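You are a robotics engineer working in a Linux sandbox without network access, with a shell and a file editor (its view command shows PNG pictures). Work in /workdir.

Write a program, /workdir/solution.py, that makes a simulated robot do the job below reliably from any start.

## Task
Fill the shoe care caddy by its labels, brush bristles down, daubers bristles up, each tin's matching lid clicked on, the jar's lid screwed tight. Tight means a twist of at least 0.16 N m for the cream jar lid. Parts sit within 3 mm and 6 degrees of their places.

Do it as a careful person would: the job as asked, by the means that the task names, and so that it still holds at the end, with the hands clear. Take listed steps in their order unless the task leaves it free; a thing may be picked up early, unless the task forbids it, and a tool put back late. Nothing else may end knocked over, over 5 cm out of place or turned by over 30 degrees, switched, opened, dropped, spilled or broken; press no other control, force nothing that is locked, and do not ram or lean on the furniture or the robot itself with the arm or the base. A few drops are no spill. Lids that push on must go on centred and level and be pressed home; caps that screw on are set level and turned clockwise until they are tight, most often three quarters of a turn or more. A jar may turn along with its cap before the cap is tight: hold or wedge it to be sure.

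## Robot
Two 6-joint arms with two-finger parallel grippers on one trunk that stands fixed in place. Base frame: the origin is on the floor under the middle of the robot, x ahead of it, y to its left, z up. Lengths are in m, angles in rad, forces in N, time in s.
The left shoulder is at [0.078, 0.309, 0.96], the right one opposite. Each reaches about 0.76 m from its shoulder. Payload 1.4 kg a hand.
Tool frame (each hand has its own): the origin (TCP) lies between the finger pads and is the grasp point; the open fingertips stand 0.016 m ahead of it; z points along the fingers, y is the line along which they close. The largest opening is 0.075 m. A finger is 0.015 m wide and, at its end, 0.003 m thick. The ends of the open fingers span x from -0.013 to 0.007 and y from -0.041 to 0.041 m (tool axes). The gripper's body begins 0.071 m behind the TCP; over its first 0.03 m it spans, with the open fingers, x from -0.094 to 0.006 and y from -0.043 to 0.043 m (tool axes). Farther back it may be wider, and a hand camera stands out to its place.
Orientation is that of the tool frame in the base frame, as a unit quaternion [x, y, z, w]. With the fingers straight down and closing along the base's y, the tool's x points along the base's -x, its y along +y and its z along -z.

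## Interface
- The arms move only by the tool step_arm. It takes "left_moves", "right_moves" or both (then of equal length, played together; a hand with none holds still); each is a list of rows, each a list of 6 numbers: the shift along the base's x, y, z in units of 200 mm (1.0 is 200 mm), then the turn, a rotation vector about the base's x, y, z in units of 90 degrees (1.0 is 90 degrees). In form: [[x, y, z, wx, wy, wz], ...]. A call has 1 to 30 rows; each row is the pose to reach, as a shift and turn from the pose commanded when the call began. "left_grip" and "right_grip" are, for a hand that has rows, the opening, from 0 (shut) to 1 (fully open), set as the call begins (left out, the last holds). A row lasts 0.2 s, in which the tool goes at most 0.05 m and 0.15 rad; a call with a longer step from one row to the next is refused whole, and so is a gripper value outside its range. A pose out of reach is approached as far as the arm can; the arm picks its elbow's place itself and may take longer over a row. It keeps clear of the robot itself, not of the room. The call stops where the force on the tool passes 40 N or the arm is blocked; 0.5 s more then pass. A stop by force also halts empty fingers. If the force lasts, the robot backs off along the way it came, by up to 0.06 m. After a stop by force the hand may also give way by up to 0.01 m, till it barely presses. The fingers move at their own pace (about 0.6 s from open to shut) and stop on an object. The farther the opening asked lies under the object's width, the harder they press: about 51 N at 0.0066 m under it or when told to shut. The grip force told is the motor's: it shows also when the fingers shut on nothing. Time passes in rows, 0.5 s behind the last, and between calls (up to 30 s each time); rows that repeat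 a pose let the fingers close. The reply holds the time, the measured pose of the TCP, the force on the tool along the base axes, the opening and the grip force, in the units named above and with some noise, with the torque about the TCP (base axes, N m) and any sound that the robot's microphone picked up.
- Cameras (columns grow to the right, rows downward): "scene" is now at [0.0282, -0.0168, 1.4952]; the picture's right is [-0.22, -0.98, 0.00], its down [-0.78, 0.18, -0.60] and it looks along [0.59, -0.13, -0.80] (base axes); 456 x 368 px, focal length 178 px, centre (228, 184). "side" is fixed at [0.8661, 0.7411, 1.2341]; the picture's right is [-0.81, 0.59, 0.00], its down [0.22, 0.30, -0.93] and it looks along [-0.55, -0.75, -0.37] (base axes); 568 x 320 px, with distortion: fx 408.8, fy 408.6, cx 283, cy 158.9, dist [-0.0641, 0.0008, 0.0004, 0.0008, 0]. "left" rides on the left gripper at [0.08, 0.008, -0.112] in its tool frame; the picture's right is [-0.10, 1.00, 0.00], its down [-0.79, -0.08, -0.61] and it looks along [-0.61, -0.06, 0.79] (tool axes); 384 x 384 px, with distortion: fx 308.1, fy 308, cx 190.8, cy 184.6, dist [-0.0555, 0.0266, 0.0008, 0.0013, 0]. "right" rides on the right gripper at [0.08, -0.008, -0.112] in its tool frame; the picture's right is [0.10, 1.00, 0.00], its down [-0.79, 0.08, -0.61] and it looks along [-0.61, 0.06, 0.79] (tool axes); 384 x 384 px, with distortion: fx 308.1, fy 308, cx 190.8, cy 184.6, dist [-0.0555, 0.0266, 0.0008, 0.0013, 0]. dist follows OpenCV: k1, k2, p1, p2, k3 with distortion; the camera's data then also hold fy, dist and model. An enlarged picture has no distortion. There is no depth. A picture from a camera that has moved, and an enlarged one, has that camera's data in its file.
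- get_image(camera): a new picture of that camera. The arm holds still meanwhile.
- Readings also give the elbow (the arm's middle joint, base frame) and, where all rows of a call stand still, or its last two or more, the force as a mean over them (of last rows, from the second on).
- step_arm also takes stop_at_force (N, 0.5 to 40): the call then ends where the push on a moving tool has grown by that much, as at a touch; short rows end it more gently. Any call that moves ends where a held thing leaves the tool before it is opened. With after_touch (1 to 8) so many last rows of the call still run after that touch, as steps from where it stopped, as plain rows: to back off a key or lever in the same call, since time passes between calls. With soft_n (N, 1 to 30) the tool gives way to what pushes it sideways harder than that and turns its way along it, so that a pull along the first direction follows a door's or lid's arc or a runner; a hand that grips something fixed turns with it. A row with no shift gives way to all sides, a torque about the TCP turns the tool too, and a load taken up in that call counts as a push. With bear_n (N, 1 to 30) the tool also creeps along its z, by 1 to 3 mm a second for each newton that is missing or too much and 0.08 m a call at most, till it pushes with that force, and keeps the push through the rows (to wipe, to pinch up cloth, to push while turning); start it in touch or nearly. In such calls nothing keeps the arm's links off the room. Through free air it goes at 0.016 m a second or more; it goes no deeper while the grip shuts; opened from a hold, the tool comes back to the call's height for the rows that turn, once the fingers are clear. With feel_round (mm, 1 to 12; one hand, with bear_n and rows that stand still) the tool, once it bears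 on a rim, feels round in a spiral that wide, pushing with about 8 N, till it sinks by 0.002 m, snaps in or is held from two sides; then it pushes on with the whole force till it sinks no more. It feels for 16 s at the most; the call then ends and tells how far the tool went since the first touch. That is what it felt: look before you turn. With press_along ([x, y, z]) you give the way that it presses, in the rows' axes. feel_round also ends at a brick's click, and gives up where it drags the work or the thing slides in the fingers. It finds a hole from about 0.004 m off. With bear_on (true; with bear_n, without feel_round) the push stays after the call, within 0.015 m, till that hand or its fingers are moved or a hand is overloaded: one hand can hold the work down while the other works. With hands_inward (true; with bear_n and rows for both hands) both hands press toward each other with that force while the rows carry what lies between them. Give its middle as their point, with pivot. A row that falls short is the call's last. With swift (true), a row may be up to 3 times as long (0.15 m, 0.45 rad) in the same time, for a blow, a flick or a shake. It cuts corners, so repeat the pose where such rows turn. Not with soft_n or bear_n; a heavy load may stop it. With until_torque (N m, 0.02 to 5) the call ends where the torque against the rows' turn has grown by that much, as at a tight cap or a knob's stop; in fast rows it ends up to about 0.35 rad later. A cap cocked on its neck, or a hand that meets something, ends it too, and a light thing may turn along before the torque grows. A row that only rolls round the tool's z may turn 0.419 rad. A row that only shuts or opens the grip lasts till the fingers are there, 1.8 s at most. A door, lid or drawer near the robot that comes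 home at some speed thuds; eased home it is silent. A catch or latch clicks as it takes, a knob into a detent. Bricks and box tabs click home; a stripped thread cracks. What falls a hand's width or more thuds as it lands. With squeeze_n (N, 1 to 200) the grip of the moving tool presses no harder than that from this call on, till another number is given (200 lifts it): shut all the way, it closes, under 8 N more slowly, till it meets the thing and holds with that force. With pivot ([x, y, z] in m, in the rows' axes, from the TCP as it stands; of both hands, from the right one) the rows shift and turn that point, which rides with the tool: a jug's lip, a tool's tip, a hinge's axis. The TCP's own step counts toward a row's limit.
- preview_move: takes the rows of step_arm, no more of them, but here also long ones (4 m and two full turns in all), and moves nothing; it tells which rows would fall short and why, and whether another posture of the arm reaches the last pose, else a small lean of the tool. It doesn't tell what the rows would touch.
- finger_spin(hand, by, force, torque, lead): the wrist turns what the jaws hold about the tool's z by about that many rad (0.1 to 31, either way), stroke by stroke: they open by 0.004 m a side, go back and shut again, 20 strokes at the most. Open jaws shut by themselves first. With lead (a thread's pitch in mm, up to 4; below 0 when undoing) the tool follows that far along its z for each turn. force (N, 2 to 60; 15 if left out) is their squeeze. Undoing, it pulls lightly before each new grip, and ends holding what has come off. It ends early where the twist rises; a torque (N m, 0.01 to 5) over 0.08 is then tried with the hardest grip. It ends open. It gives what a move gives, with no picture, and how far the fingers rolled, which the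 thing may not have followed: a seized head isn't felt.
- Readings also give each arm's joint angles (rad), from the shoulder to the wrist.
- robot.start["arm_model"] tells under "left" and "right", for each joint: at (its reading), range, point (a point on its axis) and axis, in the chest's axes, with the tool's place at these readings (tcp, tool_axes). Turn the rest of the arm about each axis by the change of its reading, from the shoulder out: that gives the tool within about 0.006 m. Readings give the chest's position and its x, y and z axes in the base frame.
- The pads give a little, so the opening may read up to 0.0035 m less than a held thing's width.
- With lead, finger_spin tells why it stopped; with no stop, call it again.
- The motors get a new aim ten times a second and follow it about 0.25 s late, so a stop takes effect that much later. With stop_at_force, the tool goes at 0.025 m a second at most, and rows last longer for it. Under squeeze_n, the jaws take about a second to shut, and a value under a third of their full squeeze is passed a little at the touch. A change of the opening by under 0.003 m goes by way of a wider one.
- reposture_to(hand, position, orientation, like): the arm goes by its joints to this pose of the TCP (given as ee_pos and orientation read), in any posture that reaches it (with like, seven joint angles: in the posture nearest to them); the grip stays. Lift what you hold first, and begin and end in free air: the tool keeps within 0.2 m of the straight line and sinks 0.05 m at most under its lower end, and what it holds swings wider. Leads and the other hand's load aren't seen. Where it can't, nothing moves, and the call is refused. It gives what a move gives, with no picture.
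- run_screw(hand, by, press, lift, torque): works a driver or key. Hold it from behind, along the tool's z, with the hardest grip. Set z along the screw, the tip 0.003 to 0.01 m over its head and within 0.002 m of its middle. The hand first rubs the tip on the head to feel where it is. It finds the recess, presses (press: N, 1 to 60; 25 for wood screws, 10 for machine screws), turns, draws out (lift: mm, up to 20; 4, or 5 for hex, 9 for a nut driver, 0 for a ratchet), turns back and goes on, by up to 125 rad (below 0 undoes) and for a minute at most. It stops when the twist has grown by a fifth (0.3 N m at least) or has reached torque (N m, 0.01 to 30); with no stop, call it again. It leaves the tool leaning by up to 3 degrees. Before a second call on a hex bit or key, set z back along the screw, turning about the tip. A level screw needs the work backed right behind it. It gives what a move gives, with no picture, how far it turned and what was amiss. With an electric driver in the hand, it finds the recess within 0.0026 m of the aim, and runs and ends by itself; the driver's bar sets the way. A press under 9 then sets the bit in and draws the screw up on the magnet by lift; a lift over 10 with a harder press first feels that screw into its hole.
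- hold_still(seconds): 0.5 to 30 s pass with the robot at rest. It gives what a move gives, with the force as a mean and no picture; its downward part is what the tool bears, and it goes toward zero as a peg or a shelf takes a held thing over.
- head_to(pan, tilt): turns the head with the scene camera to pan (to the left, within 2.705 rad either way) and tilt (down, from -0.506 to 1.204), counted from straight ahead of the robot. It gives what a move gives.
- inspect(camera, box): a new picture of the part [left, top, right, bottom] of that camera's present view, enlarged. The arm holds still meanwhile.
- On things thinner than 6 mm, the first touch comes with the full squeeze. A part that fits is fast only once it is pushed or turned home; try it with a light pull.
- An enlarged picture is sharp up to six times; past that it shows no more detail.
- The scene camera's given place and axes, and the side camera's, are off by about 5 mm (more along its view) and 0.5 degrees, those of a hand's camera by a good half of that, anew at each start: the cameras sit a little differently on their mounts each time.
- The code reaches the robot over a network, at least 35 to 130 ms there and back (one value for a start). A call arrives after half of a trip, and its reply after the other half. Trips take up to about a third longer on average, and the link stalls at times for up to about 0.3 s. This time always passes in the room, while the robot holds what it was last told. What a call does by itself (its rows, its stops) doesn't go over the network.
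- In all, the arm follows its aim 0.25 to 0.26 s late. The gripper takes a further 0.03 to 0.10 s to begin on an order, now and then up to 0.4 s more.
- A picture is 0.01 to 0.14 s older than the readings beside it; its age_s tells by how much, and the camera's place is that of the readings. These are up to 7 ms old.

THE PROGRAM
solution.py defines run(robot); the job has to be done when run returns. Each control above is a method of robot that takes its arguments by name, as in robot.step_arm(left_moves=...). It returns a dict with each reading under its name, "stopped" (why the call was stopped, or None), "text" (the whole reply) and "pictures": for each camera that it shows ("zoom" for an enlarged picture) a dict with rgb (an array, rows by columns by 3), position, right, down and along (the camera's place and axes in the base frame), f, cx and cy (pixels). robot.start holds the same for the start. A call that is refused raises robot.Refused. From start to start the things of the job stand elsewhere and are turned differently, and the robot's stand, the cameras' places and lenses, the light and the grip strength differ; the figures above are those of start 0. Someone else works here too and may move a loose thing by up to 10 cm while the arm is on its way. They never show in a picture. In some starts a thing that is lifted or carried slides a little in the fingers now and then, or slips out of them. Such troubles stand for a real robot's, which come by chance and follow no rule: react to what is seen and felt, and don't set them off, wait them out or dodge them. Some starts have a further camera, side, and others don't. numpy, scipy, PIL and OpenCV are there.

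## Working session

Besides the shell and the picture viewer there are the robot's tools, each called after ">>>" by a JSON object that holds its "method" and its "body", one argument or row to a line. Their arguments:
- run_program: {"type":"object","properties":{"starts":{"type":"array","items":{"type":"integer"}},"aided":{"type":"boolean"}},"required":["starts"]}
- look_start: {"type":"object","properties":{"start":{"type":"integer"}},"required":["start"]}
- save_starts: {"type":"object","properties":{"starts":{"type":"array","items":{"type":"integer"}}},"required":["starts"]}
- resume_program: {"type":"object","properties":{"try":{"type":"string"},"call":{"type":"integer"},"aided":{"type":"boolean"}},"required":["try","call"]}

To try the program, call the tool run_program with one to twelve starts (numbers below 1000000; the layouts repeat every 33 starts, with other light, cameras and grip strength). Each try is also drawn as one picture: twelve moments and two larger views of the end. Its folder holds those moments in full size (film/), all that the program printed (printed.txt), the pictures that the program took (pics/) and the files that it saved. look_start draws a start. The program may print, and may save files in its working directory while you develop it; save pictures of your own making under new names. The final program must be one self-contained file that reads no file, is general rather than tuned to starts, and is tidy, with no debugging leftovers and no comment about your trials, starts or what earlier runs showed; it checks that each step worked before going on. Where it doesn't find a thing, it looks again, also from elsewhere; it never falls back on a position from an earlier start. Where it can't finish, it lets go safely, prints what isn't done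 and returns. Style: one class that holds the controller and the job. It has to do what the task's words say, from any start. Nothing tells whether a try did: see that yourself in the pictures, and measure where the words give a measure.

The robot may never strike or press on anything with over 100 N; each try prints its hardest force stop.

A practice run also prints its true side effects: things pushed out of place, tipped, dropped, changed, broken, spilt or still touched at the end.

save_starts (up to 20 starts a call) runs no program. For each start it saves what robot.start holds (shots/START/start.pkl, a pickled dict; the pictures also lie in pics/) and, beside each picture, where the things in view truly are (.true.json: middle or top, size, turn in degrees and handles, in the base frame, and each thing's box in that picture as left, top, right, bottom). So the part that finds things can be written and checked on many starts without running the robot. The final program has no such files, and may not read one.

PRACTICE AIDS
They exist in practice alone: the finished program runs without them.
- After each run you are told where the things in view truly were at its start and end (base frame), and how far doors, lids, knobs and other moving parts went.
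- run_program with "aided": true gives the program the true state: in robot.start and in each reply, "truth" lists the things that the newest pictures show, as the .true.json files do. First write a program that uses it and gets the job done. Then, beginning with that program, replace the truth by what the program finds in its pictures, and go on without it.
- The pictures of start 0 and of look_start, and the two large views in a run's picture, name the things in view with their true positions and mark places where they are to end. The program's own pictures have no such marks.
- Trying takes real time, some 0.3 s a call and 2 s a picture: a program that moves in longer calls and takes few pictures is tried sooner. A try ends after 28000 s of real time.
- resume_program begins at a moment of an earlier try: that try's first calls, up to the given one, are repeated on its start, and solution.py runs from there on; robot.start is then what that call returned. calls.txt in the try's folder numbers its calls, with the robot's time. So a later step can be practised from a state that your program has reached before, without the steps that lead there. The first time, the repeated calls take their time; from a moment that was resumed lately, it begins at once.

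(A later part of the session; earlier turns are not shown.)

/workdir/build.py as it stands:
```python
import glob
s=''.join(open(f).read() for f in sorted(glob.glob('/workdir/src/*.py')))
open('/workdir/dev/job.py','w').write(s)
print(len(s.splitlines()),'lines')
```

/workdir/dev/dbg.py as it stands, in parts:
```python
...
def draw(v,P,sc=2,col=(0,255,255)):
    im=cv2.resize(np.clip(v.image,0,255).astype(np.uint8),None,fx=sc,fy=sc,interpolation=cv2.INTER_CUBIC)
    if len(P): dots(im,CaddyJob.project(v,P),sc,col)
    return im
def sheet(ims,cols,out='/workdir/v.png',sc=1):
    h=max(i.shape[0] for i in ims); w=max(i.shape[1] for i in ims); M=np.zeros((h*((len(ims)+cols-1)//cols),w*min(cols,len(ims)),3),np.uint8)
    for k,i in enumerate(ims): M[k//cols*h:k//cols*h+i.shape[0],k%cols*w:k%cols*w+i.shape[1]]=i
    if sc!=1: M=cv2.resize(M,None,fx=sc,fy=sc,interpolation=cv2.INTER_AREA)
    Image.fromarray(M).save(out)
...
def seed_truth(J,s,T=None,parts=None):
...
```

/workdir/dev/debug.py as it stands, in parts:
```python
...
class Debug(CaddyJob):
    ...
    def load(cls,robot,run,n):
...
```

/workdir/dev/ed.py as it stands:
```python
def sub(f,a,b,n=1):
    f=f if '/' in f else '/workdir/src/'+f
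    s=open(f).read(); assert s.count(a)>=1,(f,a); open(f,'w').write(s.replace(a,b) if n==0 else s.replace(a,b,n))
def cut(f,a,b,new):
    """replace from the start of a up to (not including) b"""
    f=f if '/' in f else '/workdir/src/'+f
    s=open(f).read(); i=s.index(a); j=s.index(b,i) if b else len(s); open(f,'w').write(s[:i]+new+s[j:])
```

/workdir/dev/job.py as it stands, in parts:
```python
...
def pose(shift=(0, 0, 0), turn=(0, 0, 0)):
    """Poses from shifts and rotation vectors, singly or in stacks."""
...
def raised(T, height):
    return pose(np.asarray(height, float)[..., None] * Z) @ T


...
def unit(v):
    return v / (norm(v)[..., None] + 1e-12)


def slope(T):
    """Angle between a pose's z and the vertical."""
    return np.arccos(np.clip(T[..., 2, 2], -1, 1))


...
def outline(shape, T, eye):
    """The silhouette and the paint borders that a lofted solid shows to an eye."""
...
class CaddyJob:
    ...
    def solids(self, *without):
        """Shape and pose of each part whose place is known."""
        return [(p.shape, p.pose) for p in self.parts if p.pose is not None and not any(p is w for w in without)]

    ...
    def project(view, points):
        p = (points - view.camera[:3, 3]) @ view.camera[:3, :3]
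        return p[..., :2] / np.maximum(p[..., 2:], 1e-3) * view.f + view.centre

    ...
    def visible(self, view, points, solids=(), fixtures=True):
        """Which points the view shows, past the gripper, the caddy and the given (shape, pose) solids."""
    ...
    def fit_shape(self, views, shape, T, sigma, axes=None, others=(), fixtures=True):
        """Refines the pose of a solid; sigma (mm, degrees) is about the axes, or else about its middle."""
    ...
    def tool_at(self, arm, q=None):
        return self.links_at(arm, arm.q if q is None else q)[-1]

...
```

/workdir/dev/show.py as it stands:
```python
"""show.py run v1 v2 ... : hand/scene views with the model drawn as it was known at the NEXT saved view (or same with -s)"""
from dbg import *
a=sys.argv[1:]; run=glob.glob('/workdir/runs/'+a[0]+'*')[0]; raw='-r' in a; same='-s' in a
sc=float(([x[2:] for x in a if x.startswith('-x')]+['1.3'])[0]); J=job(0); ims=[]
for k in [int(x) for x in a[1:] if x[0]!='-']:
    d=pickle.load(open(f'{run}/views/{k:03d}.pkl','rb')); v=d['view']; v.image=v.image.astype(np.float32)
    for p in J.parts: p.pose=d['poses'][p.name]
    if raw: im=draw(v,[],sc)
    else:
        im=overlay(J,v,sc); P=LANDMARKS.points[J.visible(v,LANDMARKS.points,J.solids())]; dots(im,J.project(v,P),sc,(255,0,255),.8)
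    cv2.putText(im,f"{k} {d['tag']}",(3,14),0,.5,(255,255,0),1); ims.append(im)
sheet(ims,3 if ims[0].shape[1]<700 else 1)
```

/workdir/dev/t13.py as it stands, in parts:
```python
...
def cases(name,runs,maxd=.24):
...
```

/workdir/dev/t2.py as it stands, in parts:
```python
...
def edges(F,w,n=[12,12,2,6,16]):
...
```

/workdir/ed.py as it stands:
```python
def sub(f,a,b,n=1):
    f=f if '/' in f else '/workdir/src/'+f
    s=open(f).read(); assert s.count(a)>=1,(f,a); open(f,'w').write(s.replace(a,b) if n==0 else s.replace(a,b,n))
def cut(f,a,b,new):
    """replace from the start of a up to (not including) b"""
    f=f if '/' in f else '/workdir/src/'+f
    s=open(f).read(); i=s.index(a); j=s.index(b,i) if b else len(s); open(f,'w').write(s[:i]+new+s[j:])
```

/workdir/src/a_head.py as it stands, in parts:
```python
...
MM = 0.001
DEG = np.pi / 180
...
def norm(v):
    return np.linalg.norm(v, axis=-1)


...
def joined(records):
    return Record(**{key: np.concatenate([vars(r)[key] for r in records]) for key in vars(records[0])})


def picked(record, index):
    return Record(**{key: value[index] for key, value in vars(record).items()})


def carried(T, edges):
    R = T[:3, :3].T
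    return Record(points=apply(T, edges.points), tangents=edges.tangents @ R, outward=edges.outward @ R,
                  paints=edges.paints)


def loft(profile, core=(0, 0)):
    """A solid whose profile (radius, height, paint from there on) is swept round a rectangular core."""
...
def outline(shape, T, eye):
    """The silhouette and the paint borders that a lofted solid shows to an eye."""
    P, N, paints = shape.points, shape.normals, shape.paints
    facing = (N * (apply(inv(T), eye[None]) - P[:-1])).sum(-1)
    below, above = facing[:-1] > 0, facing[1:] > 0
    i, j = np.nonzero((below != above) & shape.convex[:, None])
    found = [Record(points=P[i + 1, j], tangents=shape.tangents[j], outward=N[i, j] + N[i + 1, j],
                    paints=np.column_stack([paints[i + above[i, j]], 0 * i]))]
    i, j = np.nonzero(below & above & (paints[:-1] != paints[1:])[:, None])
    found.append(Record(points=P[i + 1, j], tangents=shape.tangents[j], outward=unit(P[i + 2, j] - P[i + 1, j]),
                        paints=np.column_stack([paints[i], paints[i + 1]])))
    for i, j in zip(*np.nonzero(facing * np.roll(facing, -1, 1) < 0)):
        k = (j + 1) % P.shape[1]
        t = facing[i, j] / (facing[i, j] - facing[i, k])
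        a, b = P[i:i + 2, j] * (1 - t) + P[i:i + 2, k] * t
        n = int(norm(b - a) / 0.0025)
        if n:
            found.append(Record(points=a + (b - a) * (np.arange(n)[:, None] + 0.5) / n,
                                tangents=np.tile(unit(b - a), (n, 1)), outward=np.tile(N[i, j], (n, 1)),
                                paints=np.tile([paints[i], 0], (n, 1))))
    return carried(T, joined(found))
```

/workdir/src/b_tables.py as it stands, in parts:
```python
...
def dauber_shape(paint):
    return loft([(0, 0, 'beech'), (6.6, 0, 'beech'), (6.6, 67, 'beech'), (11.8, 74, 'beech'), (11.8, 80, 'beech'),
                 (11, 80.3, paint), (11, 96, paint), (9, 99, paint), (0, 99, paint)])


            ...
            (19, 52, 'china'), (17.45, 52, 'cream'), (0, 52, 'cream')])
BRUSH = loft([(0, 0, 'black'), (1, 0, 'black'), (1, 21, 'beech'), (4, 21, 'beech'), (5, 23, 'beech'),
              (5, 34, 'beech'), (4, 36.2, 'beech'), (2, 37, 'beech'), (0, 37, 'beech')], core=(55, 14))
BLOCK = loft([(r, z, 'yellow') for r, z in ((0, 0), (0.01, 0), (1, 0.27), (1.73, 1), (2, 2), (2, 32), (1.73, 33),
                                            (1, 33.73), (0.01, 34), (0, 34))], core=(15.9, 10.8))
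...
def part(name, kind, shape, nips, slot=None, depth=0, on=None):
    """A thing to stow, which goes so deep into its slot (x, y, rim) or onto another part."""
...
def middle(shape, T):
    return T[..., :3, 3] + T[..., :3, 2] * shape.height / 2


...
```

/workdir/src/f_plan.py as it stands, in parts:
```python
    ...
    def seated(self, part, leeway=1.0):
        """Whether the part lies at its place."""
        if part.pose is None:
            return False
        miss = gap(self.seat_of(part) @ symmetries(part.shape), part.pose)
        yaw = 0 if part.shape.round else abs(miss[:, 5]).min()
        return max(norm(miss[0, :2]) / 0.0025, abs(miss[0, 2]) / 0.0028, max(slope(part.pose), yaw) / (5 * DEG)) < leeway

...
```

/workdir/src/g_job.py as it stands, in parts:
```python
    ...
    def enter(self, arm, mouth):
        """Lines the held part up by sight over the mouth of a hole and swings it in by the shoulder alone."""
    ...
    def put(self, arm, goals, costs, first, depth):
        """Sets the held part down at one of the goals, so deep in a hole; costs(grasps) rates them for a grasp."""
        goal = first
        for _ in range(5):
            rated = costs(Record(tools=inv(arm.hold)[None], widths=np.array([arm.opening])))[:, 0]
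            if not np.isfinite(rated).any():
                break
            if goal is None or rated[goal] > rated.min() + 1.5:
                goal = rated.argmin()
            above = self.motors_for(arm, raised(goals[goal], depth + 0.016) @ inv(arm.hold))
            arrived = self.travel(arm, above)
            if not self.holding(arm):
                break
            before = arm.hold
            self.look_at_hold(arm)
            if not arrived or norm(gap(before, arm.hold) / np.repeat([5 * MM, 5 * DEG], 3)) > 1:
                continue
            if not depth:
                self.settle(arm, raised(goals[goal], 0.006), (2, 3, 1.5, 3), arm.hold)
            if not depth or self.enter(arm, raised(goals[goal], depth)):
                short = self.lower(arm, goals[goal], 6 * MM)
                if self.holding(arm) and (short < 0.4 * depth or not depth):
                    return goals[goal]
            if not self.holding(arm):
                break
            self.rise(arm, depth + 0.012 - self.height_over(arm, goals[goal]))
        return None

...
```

View /workdir/v.png

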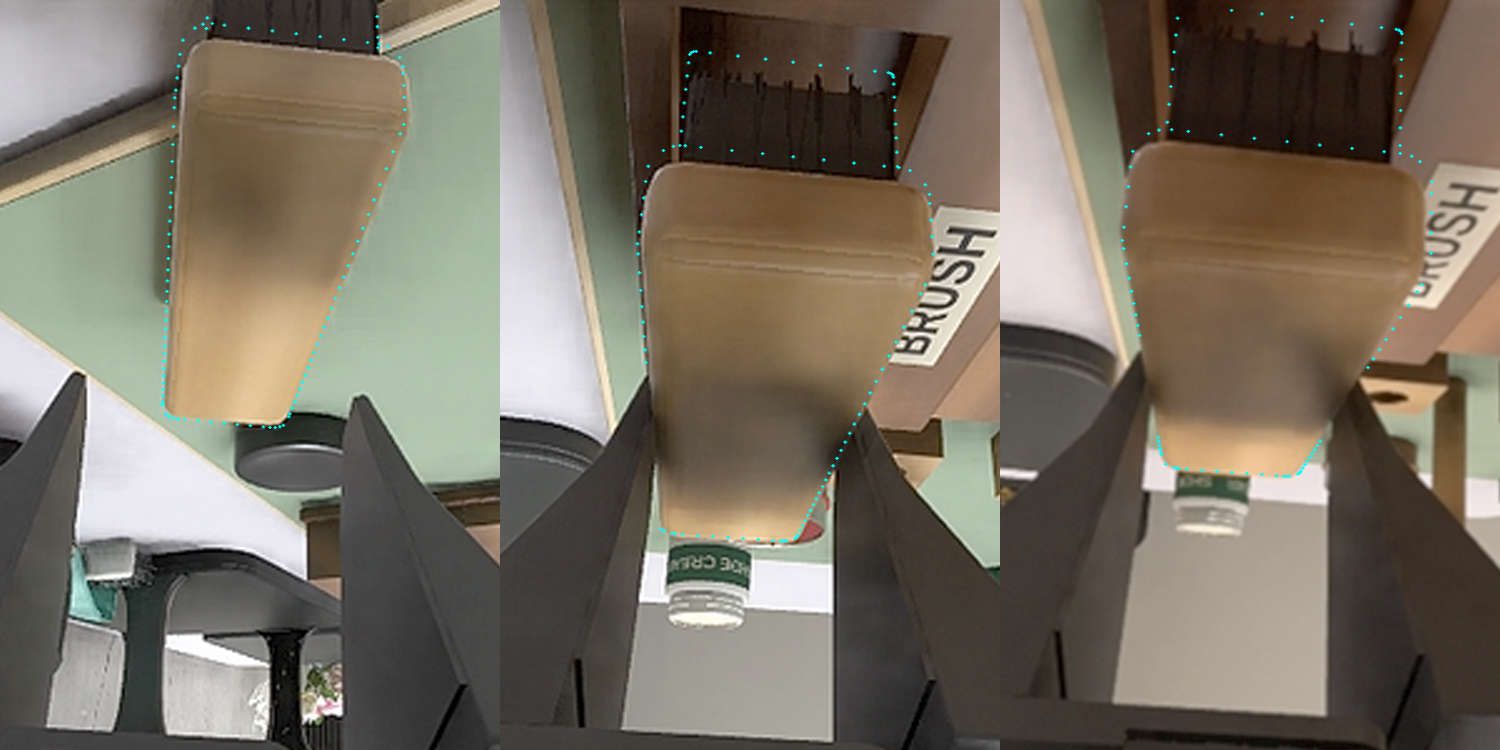

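```bash
cd /workdir; python - <<'E'
from ed import *
sub('a_head.py',"    return carried(T, joined(found))","    edges = joined(found)\n    return carried(T, picked(edges, edges.paints[:, 0] > 0))")
E
python build.py; cd dev; cat > t14.py <<'E'
from t13 import *
from scipy.optimize import minimize
def rounded(z0,z1,r,paint,R):
    A=np.array([0,30,60,90])*DEG
    return [(max(R-r+r*np.sin(a),.01),z0+r-r*np.cos(a),paint) for a in A]+[(max(R-r+r*np.cos(a),.01),z1-r+r*np.sin(a),paint) for a in A]
def brush(x):
    R=x[2]; b=max(R-x[4],.02)
    return loft([(0,0,'any'),(b,0,'any'),(b,4,'black'),(b,x[3],'beech')]+[(max(r,b+.01*k),z,p) for k,(r,z,p) in enumerate(rounded(x[3],37,R,'beech',R)[:4])][1:]+rounded(x[3],37,R,'beech',R)[4:]+[(0,37,'beech')],core=(x[0]-R,x[1]-R))
name,make,x0={'brush':('brush',brush,[60,19,4.3,22,4.2])}[sys.argv[1]]
J,p,C=cases(name,sys.argv[2].split(','),.3); C=C[::max(1,len(C)//24)]; nh=len(C)
for f in sorted(glob.glob('over/*.pkl')):
    s=int(f[5:-4]); v=pickle.load(open(f,'rb')); v.image=v.image.astype(np.float32); seed_truth(J,s)
    C.append((s,v,p.pose,J.solids(p),False))
def cost(x,show=False):
    J.random=np.random.default_rng(0); sh=make(x); E=[]
    for tag,v,T,others,held in C:
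        f=J.fit_shape([v],sh,T,(2,2,2,.7,.7,1),others=others); E.append([*(middle(sh,f.pose)-middle(sh,T))/MM,f.support])
    E=np.array(E); c=np.log1p(norm(E[:,:3])**2).mean()-10*E[:,3].mean()
    if show: print(np.round(x,2),'cost %.3f'%c,'mean',E[:nh].mean(0),E[nh:].mean(0),'rms',np.sqrt((E[:,:3]**2).mean(0)),len(C),flush=True)
    return c
cost(x0,1); x0=np.array(x0,float)
r=minimize(cost,x0,method='Nelder-Mead',options=dict(initial_simplex=x0+np.vstack([0*x0,-np.eye(len(x0))*.5]),maxfev=90)); cost(r.x,1)
E
python t14.py brush 033; python t13.py 033 'suede block' 'black tin' 'cream jar' 'white dauber' 'black dauber' 'jar lid' 'red lid'
```

```text
1726 lines
[60.  19.   4.3 22.   4.2] cost -6.722 mean [0.02 0.58 0.18 0.67] [ 0.18 -0.39 -0.35  0.75] rms [0.32 0.59 0.59] 21
[59.99 18.94  4.4  21.77  4.4 ] cost -6.940 mean [ 0.03 -0.02  0.52  0.69] [ 0.01 -0.23  0.04  0.76] rms [0.31 0.41 0.58] 21
suede block | free n 4 depth -0.4+-0.3 sup 0.75 | held n 21 depth 0.1+-0.9 sup 0.65
black tin | free n 2 depth -0.6+-0.1 sup 0.55 | held n 6 depth -1.1+-0.3 sup 0.54
cream jar | free n 1 depth 2.6+-0.0 sup 0.50 | held n 2 depth 1.4+-0.1 sup 0.46
white dauber | free n 2 depth -3.8+-3.3 sup 0.53
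jar lid | free n 2 depth 0.3+-0.3 sup 0.71 | held n 4 depth 0.6+-0.2 sup 0.69
red lid | free n 1 depth -0.2+-0.0 sup 0.76 | held n 7 depth -0.4+-0.3 sup 0.73
```

```bash
cd /workdir; python - <<'E'
from ed import *
cut('b_tables.py',"BRUSH = loft(","BLOCK = loft",'''BRUSH = loft([(0, 0, 'any'), (0.01, 0, 'any'), (0.01, 4, 'black'), (0.01, 21.8, 'beech'), (2.2, 22.4, 'beech'),
              (3.8, 24, 'beech'), (4.4, 26.2, 'beech'), (4.4, 32.6, 'beech'), (3.8, 34.8, 'beech'),
              (2.2, 36.4, 'beech'), (0.01, 37, 'beech'), (0, 37, 'beech')], core=(55.6, 14.6))
''')
E
python build.py; cd dev; cat > t16.py <<'E'
from t13 import *
ims=[]
for a in sys.argv[2:]:
    name,ks=a.split(':'); J,p,C=cases(name,sys.argv[1].split(','),.3); print(name,[c[0] for c in C])
    for k in map(int,ks.split(',')):
        tag,v,T,o,h=C[k]; E=outline(p.shape,T,v.camera[:3,3]); P=E.points[J.visible(v,E.points,[(p.shape,T)])]
        sc=4; u=J.project(v,middle(p.shape,T))*sc; x0,y0=np.clip(u-(250,330),0,(384*sc-500,384*sc-660)).astype(int)
        v=Record(**{**vars(v),'image':255*(v.image/255)**.8})
        ims+=[draw(v,P,sc)[y0:y0+660,x0:x0+500]]
sheet(ims,3)
E
python t16.py 033 'white dauber:0,1' 'cream jar:1,2' 'black tin:2,5'
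```

```text
1727 lines
white dauber ['39:2', '39:4', '39:45']
cream jar ['37:60', '37:61', '37:62']
black tin ['37:23', '37:24', '37:25', '37:26', '39:42', '39:43', '39:44', '39:45']
```

View /workdir/v.png

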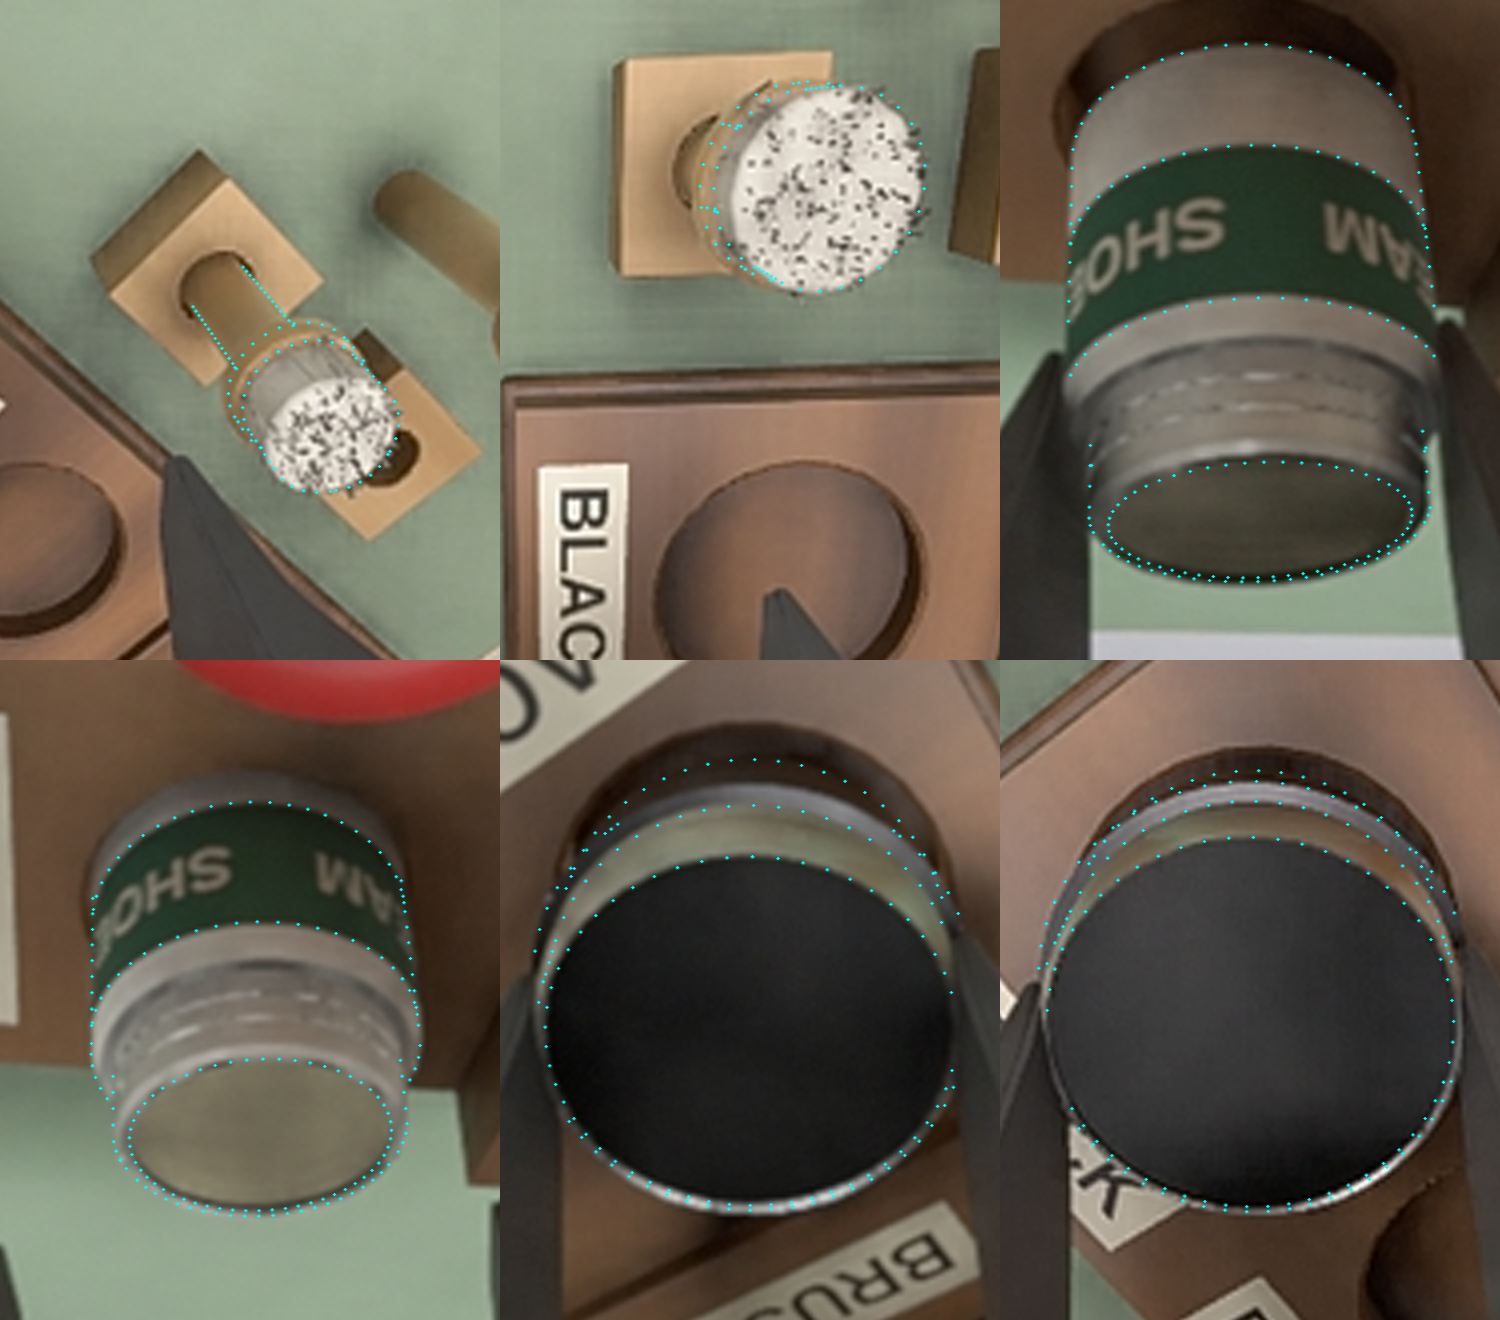

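```bash
cd /workdir; grep -E " enter | lower " runs/033_start3[79]/log.txt | cut -c13-140
```

```text
rt37/log.txt:  69  142.3  enter True [0.9 1.2 -5.5 | -0.7 1.1 0.1] F [-7.3 -2.9 -1.3]
rt37/log.txt:  70  144.4  lower stopped -0.3 above (64.0 -20.6 9.9 t0.1) F [3.7 2.2 1.9] [-0.09  0.01  0.01]
rt37/log.txt: 118  215.0  enter True [-0.5 0.6 -2.4 | -0.3 0.8 0.1] F [-7.5 -4.3 -1.5]
rt37/log.txt: 119  217.2  lower stopped -0.7 above (63.8 82.8 9.5 t0.2) F [-2.7 -1.2 -0.2] [-0.07  0.02 -0.07]
rt37/log.txt: 155  274.2  enter True [-1.1 0.8 -7.0 | 0.7 0.7 1.5] F [ 0.   0.4 -0.7]
rt37/log.txt: 156  275.9  lower stopped 0.6 above (-36.3 111.2 10.9 t0.1) F [ 2.5 -1.3  1.8] [ 0.09  0.07 -0.01]
rt37/log.txt: 197  335.8  enter True [0.2 0.0 -4.6 | -0.7 1.3 -0.4] F [-3.9 -5.  -1.7]
rt37/log.txt: 198  337.6  lower stopped -0.6 above (-36.9 112.1 24.9 t0.3) F [-0.4 -0.5  0.4] [-0.02  0.02  0.02]
rt37/log.txt: 228  387.2  enter True [-0.5 1.1 -5.7 | 0.8 1.0 1.1] F [-5.6  5.9 -1.7]
rt37/log.txt: 229  389.3  lower stopped 0.6 above (-36.6 37.2 10.9 t0.2) F [ 2.1 -2.7  2. ] [ 0.02  0.01 -0.06]
rt37/log.txt: 266  462.3  enter True [-1.0 -0.3 -7.4 | -0.1 1.0 0.1] F [-0.2 -0.7 -0.5]
rt37/log.txt: 267  464.1  lower stopped 0.1 above (-35.6 38.2 25.6 t0.4) F [2.1 1.  0.7] [-0.05 -0.11  0.02]
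rt37/log.txt: 296  513.1  enter True [-1.0 0.8 -5.2 | 0.6 0.5 0.6] F [-4.4  4.8 -0.6]
rt37/log.txt: 297  515.0  lower stopped 0.4 above (-36.8 -36.5 10.7 t0.1) F [ 2.  -1.9  0.9] [0.05 0.08 0.02]
rt37/log.txt: 326  565.9  enter True [-0.5 -0.7 -4.3 | -1.0 0.8 -0.2] F [-3.6 -5.5  0.2]
rt37/log.txt: 327  567.8  lower stopped -0.3 above (-36.4 -37.7 25.2 t0.6) F [1.8 2.8 1.7] [ 0.09  0.05 -0.04]
rt37/log.txt: 360  620.9  enter True [0.5 0.3 -2.5 | 0.5 0.7 -0.4] F [-6.   7.2 -2.7]
rt37/log.txt: 361  622.8  lower stopped -0.8 above (-36.0 -111.2 9.5 t0.4) F [ 3.4 -4.3  1.3] [0.08 0.06 0.06]
rt37/log.txt: 386  676.0  lower stopped -0.7 above (-125.4 58.8 -0.7 t0.4) F [-1.   1.5  1.1] [-0.02 -0.01  0.01]
rt37/log.txt: 420  736.2  enter True [-0.5 -0.2 -1.8 | -0.3 0.6 0.3] F [-1.9 -1.   0. ]
rt37/log.txt: 421  738.3  lower stopped 3.5 above (-36.5 -110.6 53.3 t0.2) F [1.3 1.3 6.6] [ 0.02 -0.05  0.01]
rt39/log.txt:  66  130.1  enter True [-0.1 0.4 -1.5 | 0.4 0.9 0.1] F [-7.8 -2.2 -1.5]
rt39/log.txt:  67  132.3  lower stopped 14.8 above (64.6 -20.3 25.0 t0.7) F [3.7 1.6 7. ] [-0.16  0.01 -0.04]
rt39/log.txt:  83  149.3  enter True [-0.0 0.3 -1.7 | 1.0 0.6 -0.2] F [ 0.  -0.2  1.3]
rt39/log.txt:  84  151.5  lower stopped 14.1 above (64.8 -21.4 24.3 t0.6) F [-5.5 -1.1  5.7] [-0.13  0.02 -0.01]
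rt39/log.txt:  95  164.3  enter False [1.6 0.3 1.3 | -0.5 0.3 0.3] F [-4.7 -0.8  0.2]
rt39/log.txt: 113  182.3  enter True [-1.8 -0.5 -1.6 | 0.5 1.0 -0.3] F [-8.5 -3.8 -0.9]
rt39/log.txt: 114  184.4  lower stopped 14.3 above (63.5 -21.7 24.5 t0.3) F [-4.  -1.5  5.4] [-0.09  0.04 -0.01]
rt39/log.txt: 133  203.9  enter False [0.6 0.1 -0.0 | -0.8 1.3 0.2] F [-9.1 -2.3 -0.3]
rt39/log.txt: 144  222.1  lower stopped -0.9 above (-126.1 -0.1 -0.9 t0.2) F [-3.  -2.5  4.1] [-0.08  0.07  0.  ]
rt39/log.txt: 182  279.4  enter True [-1.4 -0.4 -4.3 | -0.4 1.7 0.4] F [-8.5 -1.8 -1.3]
rt39/log.txt: 183  281.5  lower stopped -1.2 above (63.4 -21.3 9.0 t0.2) F [-2.  -0.8  0.5] [-0.07  0.03 -0.01]
rt39/log.txt: 234  353.5  enter True [-1.5 -0.6 -2.3 | 0.2 0.3 -0.0] F [-7.9 -2.2 -1. ]
rt39/log.txt: 235  355.7  lower stopped -0.9 above (63.8 83.1 9.3 t0.2) F [8.1 2.3 2.3] [-0.24  0.01 -0.06]
rt39/log.txt: 273  414.6  enter True [-1.4 1.7 -6.2 | 0.9 1.2 -1.1] F [-5.6  5.7 -1.8]
rt39/log.txt: 274  416.5  lower stopped 0.3 above (-36.4 112.0 10.6 t0.3) F [ 1.7 -1.9  2.5] [-0.02  0.07  0.02]
rt39/log.txt: 306  466.6  enter True [0.2 -0.1 -2.7 | -0.5 0.4 1.4] F [-3.7 -0.8 -0.8]
rt39/log.txt: 307  468.6  lower stopped -0.4 above (-36.1 111.8 25.1 t0.1) F [6.2 5.8 2. ] [-0.08  0.07 -0.01]
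rt39/log.txt: 347  525.3  enter True [-0.8 1.0 -5.4 | -0.2 1.5 0.2] F [ 0.3 -1.6 -1.5]
rt39/log.txt: 348  527.3  lower stopped 0.3 above (-36.0 38.1 10.6 t0.2) F [ 2.7 -3.1  2.5] [0.12 0.02 0.04]
rt39/log.txt: 383  581.6  enter True [-0.5 0.3 -4.3 | -0.2 1.1 -0.4] F [-1.3  0.3 -0.9]
rt39/log.txt: 384  583.4  lower stopped 0.1 above (-36.8 37.1 25.6 t0.1) F [3.1 1.  1.7] [-0.05  0.02 -0.03]
rt39/log.txt: 448  659.7  enter True [-1.4 1.6 -5.3 | 1.0 1.1 0.5] F [ 0.1  1.2 -1.7]
rt39/log.txt: 449  661.5  lower stopped -0.1 above (-37.4 -36.4 10.2 t0.1) F [-4.   3.8  0.4] [ 0.03 -0.06 -0.02]
rt39/log.txt: 483  710.6  enter False [-0.1 -0.1 -1.5 | -0.1 0.9 -0.7] F [-2.4 -0.5  1.2]
rt39/log.txt: 494  722.1  enter True [-0.6 -1.1 -3.7 | -0.1 1.2 -0.7] F [-2.7 -1.5  0. ]
rt39/log.txt: 495  724.0  lower stopped -0.0 above (-36.1 -37.7 25.5 t0.2) F [-0.7  0.4  2.5] [-0.11 -0.07 -0.03]
```

```bash
cd /workdir; python - <<'E'
from ed import *
sub('b_tables.py',"""    return loft([(0, 0, 'beech'), (6.6, 0, 'beech'), (6.6, 67, 'beech'), (11.8, 74, 'beech'), (11.8, 80, 'beech'),
                 (11, 80.3, paint), (11, 96, paint), (9, 99, paint), (0, 99, paint)])""",
"""    return loft([(0, 0, 'beech'), (6.6, 0, 'beech'), (6.6, 67, 'beech'), (12.3, 74, 'beech'), (12.3, 80, 'beech'),
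                 (11, 80.3, paint), (11.3, 98, paint), (0, 99, paint)])""")
sub('g_job.py',"""        goal = first
        for _ in range(5):""","""        goal, offsets = first, [0, 1.8, -1.8, 0, 3.4, -3.4]
        for _ in range(6):""")
sub('g_job.py',"""            if not depth or self.enter(arm, raised(goals[goal], depth)):
""","""            sight = unit((arm.held.pose[:3, 3] - (self.tool_at(arm) @ arm.mount)[:3, 3]) * (1, 1, 0))
            if not depth or self.enter(arm, pose(offsets.pop(0) * MM * sight + depth * Z) @ goals[goal]):
""")
E
python build.py; cat solution.py; free -m; ps aux --sort=-rss | head -5 | cut -c1-200
```

```text
1728 lines
import sys; sys.path.insert(0,'/workdir/dev')
from debug import *
def run(robot):
    Debug(robot).go()
               total        used        free      shared  buff/cache   available
Mem:            3984         324        3459          13         422        3660
Swap:              0           0           0
USER       PID %CPU %MEM    VSZ   RSS TTY      STAT START   TIME COMMAND
root         1  0.3  0.3  65296 13316 ?        S<Ll 12:21   0:10 /process_api --firecracker-init --addr 0.0.0.0:2024 --max-ws-buffer-size 32768 --block-local-connections --log-vsock-port 5002 --contro
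agent      793  0.0  0.1   6040  5048 ?        Ss   12:22   0:00 bash /dev/fd/3
agent     2126  0.0  0.1   7112  4184 ?        R    13:18   0:00 ps aux --sort=-rss
```

>>> {"method": "run_program", "body": {
  "starts": [36,40,41],
  "aided": true
}}

```text
start 36: the program ran to its end; ended at 250 s after 130 calls; force stops 0; side effects: none; picture: runs/034_start36/film.png
truly, at the start (base frame, m): black wax tin middle [0.316, 0.099, 0.775], turned -11.0 degrees; brown wax tin middle [0.364, 0.274, 0.771], turned 45.0 degrees; red wax tin middle [0.426, 0.119, 0.775], turned 89.0 degrees; shoe cream jar middle [0.448, 0.233, 0.787], turned -59.0 degrees; horsehair brush middle [0.438, -0.499, 0.779], turned -72.0 degrees; suede block middle [0.255, -0.542, 0.778], turned 139.0 degrees; black dauber middle [0.395, 0.04, 0.811], turned -90.0 degrees; white dauber middle [0.282, 0.033, 0.811], turned 179.0 degrees; black wax lid middle [0.445, -0.385, 0.769], turned -90.0 degrees; brown wax lid middle [0.219, -0.32, 0.765], turned -163.0 degrees; red wax lid middle [0.345, -0.496, 0.769], turned 35.0 degrees; cream jar lid middle [0.241, 0.271, 0.764], turned -61.0 degrees; shoe care caddy middle [0.385, -0.15, 0.782], turned -90.0 degrees; shoe care work board middle [0.365, -0.15, 0.768], turned -90.0 degrees; loose side post middle [0.661, -0.105, 0.926], turned -112.0 degrees; lower side post middle [0.641, -0.2, 0.832], turned -88.0 degrees
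truly, at the end (base frame, m): black wax tin middle [0.348, -0.038, 0.785], turned -100.0 degrees; brown wax tin middle [0.364, 0.274, 0.771], turned 45.0 degrees; red wax tin middle [0.426, 0.119, 0.775], turned 89.0 degrees; shoe cream jar middle [0.448, 0.233, 0.787], turned -59.0 degrees; horsehair brush middle [0.449, -0.068, 0.789], turned 91.0 degrees; suede block middle [0.449, -0.171, 0.788], turned -91.0 degrees; black dauber middle [0.395, 0.04, 0.811], turned -90.0 degrees; white dauber middle [0.282, 0.033, 0.811], turned 179.0 degrees; black wax lid middle [0.364, -0.393, 0.769], turned -86.0 degrees; brown wax lid middle [0.219, -0.32, 0.765], turned -163.0 degrees; red wax lid middle [0.345, -0.496, 0.769], turned 35.0 degrees; cream jar lid middle [0.24, 0.271, 0.764], turned -61.0 degrees; shoe care caddy middle [0.385, -0.15, 0.782], turned -90.0 degrees; shoe cleaner spray bottle middle [0.596, -0.564, 0.872], turned -174.0 degrees; leather loafer middle [0.649, -0.489, 0.819], turned -50.0 degrees; shoe care work board middle [0.365, -0.15, 0.768], turned -90.0 degrees
truly, parts that move: spray trigger turns from 0 (shut) to 20 (open) degrees: -0 at the start, -0 to -0 on the way, -0 at the end
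CRASH

start 40: the program ran to its end; ended at 305 s after 173 calls; force stops 0; side effects: none; picture: runs/034_start40/film.png
truly, at the start (base frame, m): black wax tin middle [0.39, 0.105, 0.775], turned -90.0 degrees; brown wax tin middle [0.467, 0.22, 0.775], turned 94.0 degrees; red wax tin middle [0.54, 0.105, 0.775], turned -90.0 degrees; shoe cream jar middle [0.552, 0.319, 0.772], turned 2.0 degrees; horsehair brush middle [0.53, -0.465, 0.779], turned 0.0 degrees; suede block middle [0.493, -0.518, 0.778], turned -61.0 degrees; black dauber middle [0.495, 0.04, 0.811], turned -90.0 degrees; white dauber middle [0.475, 0.085, 0.811], turned 144.0 degrees; black wax lid middle [0.545, -0.385, 0.769], turned -90.0 degrees; brown wax lid middle [0.357, -0.404, 0.769], turned -132.0 degrees; red wax lid middle [0.367, -0.499, 0.769], turned 105.0 degrees; cream jar lid middle [0.323, 0.152, 0.766], turned -2.0 degrees; shoe care work board middle [0.465, -0.15, 0.768], turned -90.0 degrees; shoe care caddy middle [0.485, -0.15, 0.782], turned -90.0 degrees
truly, at the end (base frame, m): black wax tin middle [0.449, -0.039, 0.785], turned -75.0 degrees; brown wax tin middle [0.467, 0.22, 0.775], turned 94.0 degrees; red wax tin middle [0.54, 0.105, 0.775], turned -90.0 degrees; shoe cream jar middle [0.552, 0.319, 0.772], turned 2.0 degrees; horsehair brush middle [0.549, -0.069, 0.789], turned 90.0 degrees; suede block middle [0.549, -0.171, 0.788], turned 89.0 degrees; black dauber middle [0.495, 0.04, 0.811], turned -90.0 degrees; white dauber middle [0.472, 0.138, 0.772], turned 180.0 degrees; black wax lid middle [0.545, -0.385, 0.769], turned -90.0 degrees; brown wax lid middle [0.357, -0.404, 0.769], turned -132.0 degrees; red wax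 lid middle [0.367, -0.499, 0.769], turned 105.0 degrees; cream jar lid middle [0.323, 0.152, 0.766], turned -2.0 degrees; shoe care caddy middle [0.485, -0.15, 0.782], turned -90.0 degrees; shoe cleaner spray bottle middle [0.696, -0.564, 0.872], turned -174.0 degrees; leather loafer middle [0.749, -0.489, 0.819], turned -50.0 degrees; shoe care work board middle [0.465, -0.15, 0.768], turned -90.0 degrees
truly, parts that move: spray trigger turns from 0 (shut) to 20 (open) degrees: -0 at the start, -0 to -0 on the way, -0 at the end
CRASH

start 41: the program ran to its end; ended at 336 s after 206 calls; force stops 0; side effects: none; picture: runs/034_start41/film.png
truly, at the start (base frame, m): black wax tin middle [0.362, 0.155, 0.775], turned -120.0 degrees; brown wax tin middle [0.411, 0.286, 0.775], turned -163.0 degrees; red wax tin middle [0.469, 0.165, 0.775], turned 19.0 degrees; shoe cream jar middle [0.492, 0.334, 0.781], turned 151.0 degrees; horsehair brush middle [0.502, -0.485, 0.779], turned 79.0 degrees; suede block middle [0.26, -0.099, 0.772], turned -158.0 degrees; black dauber middle [0.445, 0.09, 0.811], turned -90.0 degrees; white dauber middle [0.337, 0.09, 0.811], turned -81.0 degrees; black wax lid middle [0.495, -0.335, 0.769], turned -90.0 degrees; brown wax lid middle [0.278, -0.39, 0.768], turned 36.0 degrees; red wax lid middle [0.363, -0.516, 0.767], turned -129.0 degrees; cream jar lid middle [0.317, 0.274, 0.769], turned -91.0 degrees; shoe care caddy middle [0.435, -0.1, 0.782], turned -90.0 degrees; shoe care work board middle [0.415, -0.1, 0.768], turned -90.0 degrees; lower side post middle [0.691, -0.15, 0.832], turned -88.0 degrees; loose side post middle [0.711, -0.055, 0.926], turned -112.0 degrees
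truly, at the end (base frame, m): black wax tin middle [0.398, 0.011, 0.785], turned -180.0 degrees; brown wax tin middle [0.411, 0.286, 0.775], turned -163.0 degrees; red wax tin middle [0.469, 0.165, 0.775], turned 19.0 degrees; shoe cream jar middle [0.492, 0.334, 0.781], turned 151.0 degrees; horsehair brush middle [0.499, -0.018, 0.789], turned -90.0 degrees; suede block middle [0.499, -0.121, 0.788], turned -90.0 degrees; black dauber middle [0.445, 0.09, 0.811], turned -90.0 degrees; white dauber middle [0.337, 0.09, 0.811], turned -81.0 degrees; black wax lid middle [0.495, -0.335, 0.769], turned -90.0 degrees; brown wax lid middle [0.278, -0.39, 0.768], turned 36.0 degrees; red wax lid middle [0.363, -0.516, 0.767], turned -129.0 degrees; cream jar lid middle [0.317, 0.274, 0.769], turned -91.0 degrees; shoe care caddy middle [0.435, -0.1, 0.782], turned -90.0 degrees; shoe cleaner spray bottle middle [0.646, -0.514, 0.872], turned -174.0 degrees; leather loafer middle [0.699, -0.439, 0.819], turned -50.0 degrees; shoe care work board middle [0.415, -0.1, 0.768], turned -90.0 degrees
truly, parts that move: spray trigger turns from 0 (shut) to 20 (open) degrees: -0 at the start, -0 to -0 on the way, -0 at the end
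CRASH
```

```bash
cd /workdir; cat > rs.sh <<'E'
#!/bin/bash
for n in "$@"; do for d in $(ls -d runs/${n}*); do echo "== $d"; grep -E -e 'RESULT.*(FAILED|lost)' -e 'FOUND!' -e DROPPED -e CRASH -e Error -e SCREW -e 'END real' -e 'STOP [^N]' -e 'heard' -e 'out of reach' $d/log.txt | grep -v "'snap'" | cut -c1-190; done; done
E
./rs.sh 034; tail -12 runs/034_start36/log.txt; grep -E "RESULT|enter|lower" runs/034_start40/log.txt | cut -c1-150
```

```text
== runs/034_start36
 130  249.8 CRASH Traceback (most recent call last):
TypeError: can't multiply sequence by non-int of type 'numpy.bool'
 130  249.8 END real 323 s cpu 36 undone ['black lid', 'brown tin', 'brown lid', 'red tin', 'red lid', 'cream jar', 'jar lid', 'black dauber', 'white dauber']
== runs/034_start40
 133  226.0  FOUND! v25 cream jar none (0.49) 
 171  290.9  FOUND! v30 cream jar none (0.52) 
 171  290.9  FOUND! v30 white dauber none (0.80) 
 173  305.0 CRASH Traceback (most recent call last):
TypeError: can't multiply sequence by non-int of type 'numpy.bool'
 173  305.0 END real 398 s cpu 45 undone ['black lid', 'brown tin', 'brown lid', 'red tin', 'red lid', 'cream jar', 'jar lid', 'black dauber', 'white dauber']
== runs/034_start41
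   8    9.6  FOUND! v1 suede block m 1.44 (-174.9 0.5 -11.0 t1.0) true [-175.    1.   11.] t21 y-158.0 est-true [-0.1 -0.7 -5. ]
   8    9.6  FOUND! v1 cream jar m 0.93 (62.9 432.6 -10.9 t10.5) true [ 57. 434.  20.] t17 y151.0 est-true [ 3.2  2.6 -5.3]
  33   90.0  FOUND! v10 cream jar m 0.92 (63.3 433.0 -11.4 t10.4) true [ 57. 434.  20.] t17 y151.0 est-true [ 3.6  2.9 -5.8]
 117  198.1  FOUND! v23 cream jar m 1.09 (64.5 432.6 -16.4 t14.4) true [ 57. 434.  20.] t17 y151.0 est-true [  6.9   5.  -11.2]
 206  335.6 CRASH Traceback (most recent call last):
TypeError: can't multiply sequence by non-int of type 'numpy.bool'
 206  335.6 END real 418 s cpu 39 undone ['black lid', 'brown tin', 'brown lid', 'red tin', 'red lid', 'cream jar', 'jar lid', 'black dauber', 'white dauber']
    fit = self.located(self.look(move.arm), part, move.start, 4, self.solids(part))
  File "/workdir/dev/debug.py", line 59, in located
    fit=super().located(view,part,T,sigma,others)
  File "/workdir/dev/job.py", line 859, in located
    fits += [self.in_berth(view, part, turned_like(part.shape, berth, T), others) for berth in self.berths(part)
                                                                                               ~~~~~~~~~~~^^^^^^
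  File "/workdir/dev/job.py", line 850, in berths
    return stands + [self.seat_of(part)] * (part.on is None or part.on.done)
                    ~~~~~~~~~~~~~~~~~~~~~^~~~~~~~~~~~~~~~~~~~~~~~~~~~~~~~~~~
TypeError: can't multiply sequence by non-int of type 'numpy.bool'

 130  249.8 END real 323 s cpu 36 undone ['black lid', 'brown tin', 'brown lid', 'red tin', 'red lid', 'cream jar', 'jar lid', 'black dauber', 'white dauber']
  61  128.4  enter True [-1.0 -0.4 -2.6 | -0.8 1.0 0.4] F [-2.3 -1.2 -0.8]
  62  130.6  lower stopped 0.1 above (63.2 -20.7 10.3 t0.1) F [4.3 1.5 2.5] [ 0.01  0.14 -0.02]
  68  137.6 RESULT suede block rH0.5@5 DONE calls 39 (63.9 -21.0 10.2 t0.0) true [ 64. -21.  27.] t0 y89.0 est-true [-0.1  0.   0.2]
 106  193.6  enter False [3.8 1.0 3.2 | 0.7 -0.0 0.1] F [-10.5  -3.2  -1.2]
 121  208.8  enter True [-2.2 -1.2 -6.3 | -0.8 1.6 0.0] F [-7.8 -2.  -0.9]
 122  210.8  lower stopped -1.1 above (62.2 82.3 9.1 t0.5) F [1.  0.5 2.1] [-0.07  0.04  0.01]
 128  218.0 RESULT brush rH0.4@25 DONE calls 55 (63.8 82.4 10.2 t0.0) true [64. 81. 28.] t0 y90.0 est-true [-0.2  1.4  0.7]
 158  271.1  enter True [-1.0 -1.0 -3.6 | -0.5 0.6 0.0] F [-2.3 -0.9 -0.2]
 159  272.9  lower stopped -0.5 above (-36.3 110.7 9.8 t0.0) F [2.7 1.1 2.8] [-0.13  0.13 -0.01]
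 165  279.9 RESULT black tin rH0.2@15 DONE calls 32 (-36.5 111.0 10.3 t0.0) true [-36. 111.  24.] t0 y-75.0 est-true [-0.5  0.  -0.3]
```

```bash
cd /workdir; python - <<'E'
from ed import *
sub('f_plan.py',"""        return max(norm(miss[0, :2]) / 0.0025, abs(miss[0, 2]) / 0.0028, max(slope(part.pose), yaw) / (5 * DEG)) < leeway""",
"""        worst = max(norm(miss[0, :2]) / 0.0025, abs(miss[0, 2]) / 0.0028, max(slope(part.pose), yaw) / (5 * DEG))
        return bool(worst < leeway)""")
E
python build.py; awk '$1>=128' runs/034_start40/log.txt | sed 's/ sd \[.*//' | cut -c1-170 | head -50; python dev/show.py 034_start40 25 26 27 28 29 -x1.1 >/dev/null
```

```text
1729 lines
 128  218.0  cal right v24 sup 0.66 n 147 jump [1.4 -1.4 0.8 | 0.0 -0.1 -0.1]
 128  218.0  located brush merit 1.32 sup 0.67 n 98 [1.7 -1.2 1.3 | -0.0 0.0 -0.1] (63.9 81.1 10.7 t0.5)
 128  218.0 RESULT brush rH0.4@25 DONE calls 55 (63.8 82.4 10.2 t0.0) true [64. 81. 28.] t0 y90.0 est-true [-0.2  1.4  0.7]
 130  226.0  follow right True dq [-0.2 -0.5  0.7 -0.2 -0.3  0.1]
 133  226.0  FOUND! v25 cream jar none (0.49) 
 133  226.0 PLAN black tin rH0.2@15 0.2s
 133  226.0 CHECKPOINT 133 MOVE black tin rH0.2@15
 136  244.3  follow right True dq [ 0.2  0.1 -0.5  0.5 -0.   0.2]
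 137  244.3  cal right v26 sup 0.65 n 17 jump [-0.7 -0.2 0.7 | -0.0 -0.2 0.1]
 137  244.3  located black tin merit 1.39 sup 0.70 n 165 [-0.2 -0.8 0.2 | -0.1 -0.3 0.0] (-95.5 254.2 0.2 t0.5)
 142  250.3  settle 0.6 in 4 miss [-0.2 0.2 0.8 | -0.1 -0.0 0.0]
 143  252.3  grip 0.0 -> 49.3 52.7
 143  252.3  pick True
 146  258.9  follow right True dq [ 0.1  0.1  0.7 -0.4  0.1 -0. ]
 148  260.1  cal right v27 sup 0.71 n 108 jump [0.4 -0.3 -0.4 | 0.0 -0.1 0.0]
 148  260.1  hold black tin sup 0.55 n 139 change [1.2 0.2 -0.5 | -0.1 0.0 0.0] (-39.4 108.9 32.7 t0.3) true [-39. 109.  46.] t0 y-75.0 est-true [-0.4 -0.   0.2]
 151  263.7  settle 0.8 in 3 miss [-0.4 0.1 -1.4 | -0.1 -0.2 0.4]
 153  264.9  cal right v28 sup 0.70 n 103 jump [0.3 -0.5 -0.3 | 0.0 -0.0 -0.0]
 153  264.9  hold black tin sup 0.52 n 139 change [0.0 -0.0 0.1 | 0.1 0.1 -0.0] (-35.2 111.3 23.5 t0.2) true [-35. 111.  37.] t1 y-74.0 est-true [-0.2  0.3 -0. ]
 153  264.9  settle 1.0 in 0 miss [-0.1 -0.5 -1.9 | -0.2 -0.1 0.3]
 157  269.3  settle 0.4 in 4 miss [-0.1 -0.3 -0.4 | -0.0 -0.1 -0.1]
 158  271.1  enter True [-1.0 -1.0 -3.6 | -0.5 0.6 0.0] F [-2.3 -0.9 -0.2]
 159  272.9  lower stopped -0.5 above (-36.3 110.7 9.8 t0.0) F [2.7 1.1 2.8] [-0.13  0.13 -0.01]
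 163  277.7  grip 64.3 -> 64.2 0.0
 165  279.9  cal right v29 sup 0.72 n 119 jump [-0.4 0.7 -0.1 | -0.0 0.1 0.0]
 165  279.9  located black tin merit 1.04 sup 0.58 n 138 [-0.4 0.0 -0.1 | -0.8 1.1 -0.0] (-36.6 110.7 10.0 t1.4)
 165  279.9 RESULT black tin rH0.2@15 DONE calls 32 (-36.5 111.0 10.3 t0.0) true [-36. 111.  24.] t0 y-75.0 est-true [-0.5  0.  -0.3]
 166  282.1  follow right True dq [-0.  -0.4 -0.3 -0.4 -0.  -0. ]
 168  290.9  follow right True dq [ 0.2 -0.3  0.1 -0.   0.1  0.1]
 171  290.9  FOUND! v30 cream jar none (0.52) 
 171  290.9  FOUND! v30 white dauber none (0.80) 
 171  290.9 PLAN black lid rH0.1@5 0.4s
 171  290.9 CHECKPOINT 171 MOVE black lid rH0.1@5
 172  305.0  follow right True dq [ 0.2 -0.7  1.1 -0.6  0.   0. ]
 173  305.0  cal right v31 sup 0.74 n 19 jump [0.4 0.1 0.2 | -0.1 -0.0 0.2]
 173  305.0 CRASH Traceback (most recent call last):
  File "/workdir/dev/debug.py", line 121, in go
    try: self.work()
         ~~~~~~~~~^^
  File "/workdir/dev/job.py", line 1714, in work
    self.perform(move)
    ~~~~~~~~~~~~^^^^^^
  File "/workdir/dev/debug.py", line 103, in perform
    super().perform(move)
    ~~~~~~~~~~~~~~~^^^^^^
  File "/workdir/dev/job.py", line 1678, in perform
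    if worked and not self.found_as_planned(move):
                      ~~~~~~~~~~~~~~~~~~~~~^^^^^^
  File "/workdir/dev/job.py", line 1451, in found_as_planned
    fit = self.located(self.look(move.arm), part, move.start, 4, self.solids(part))
```

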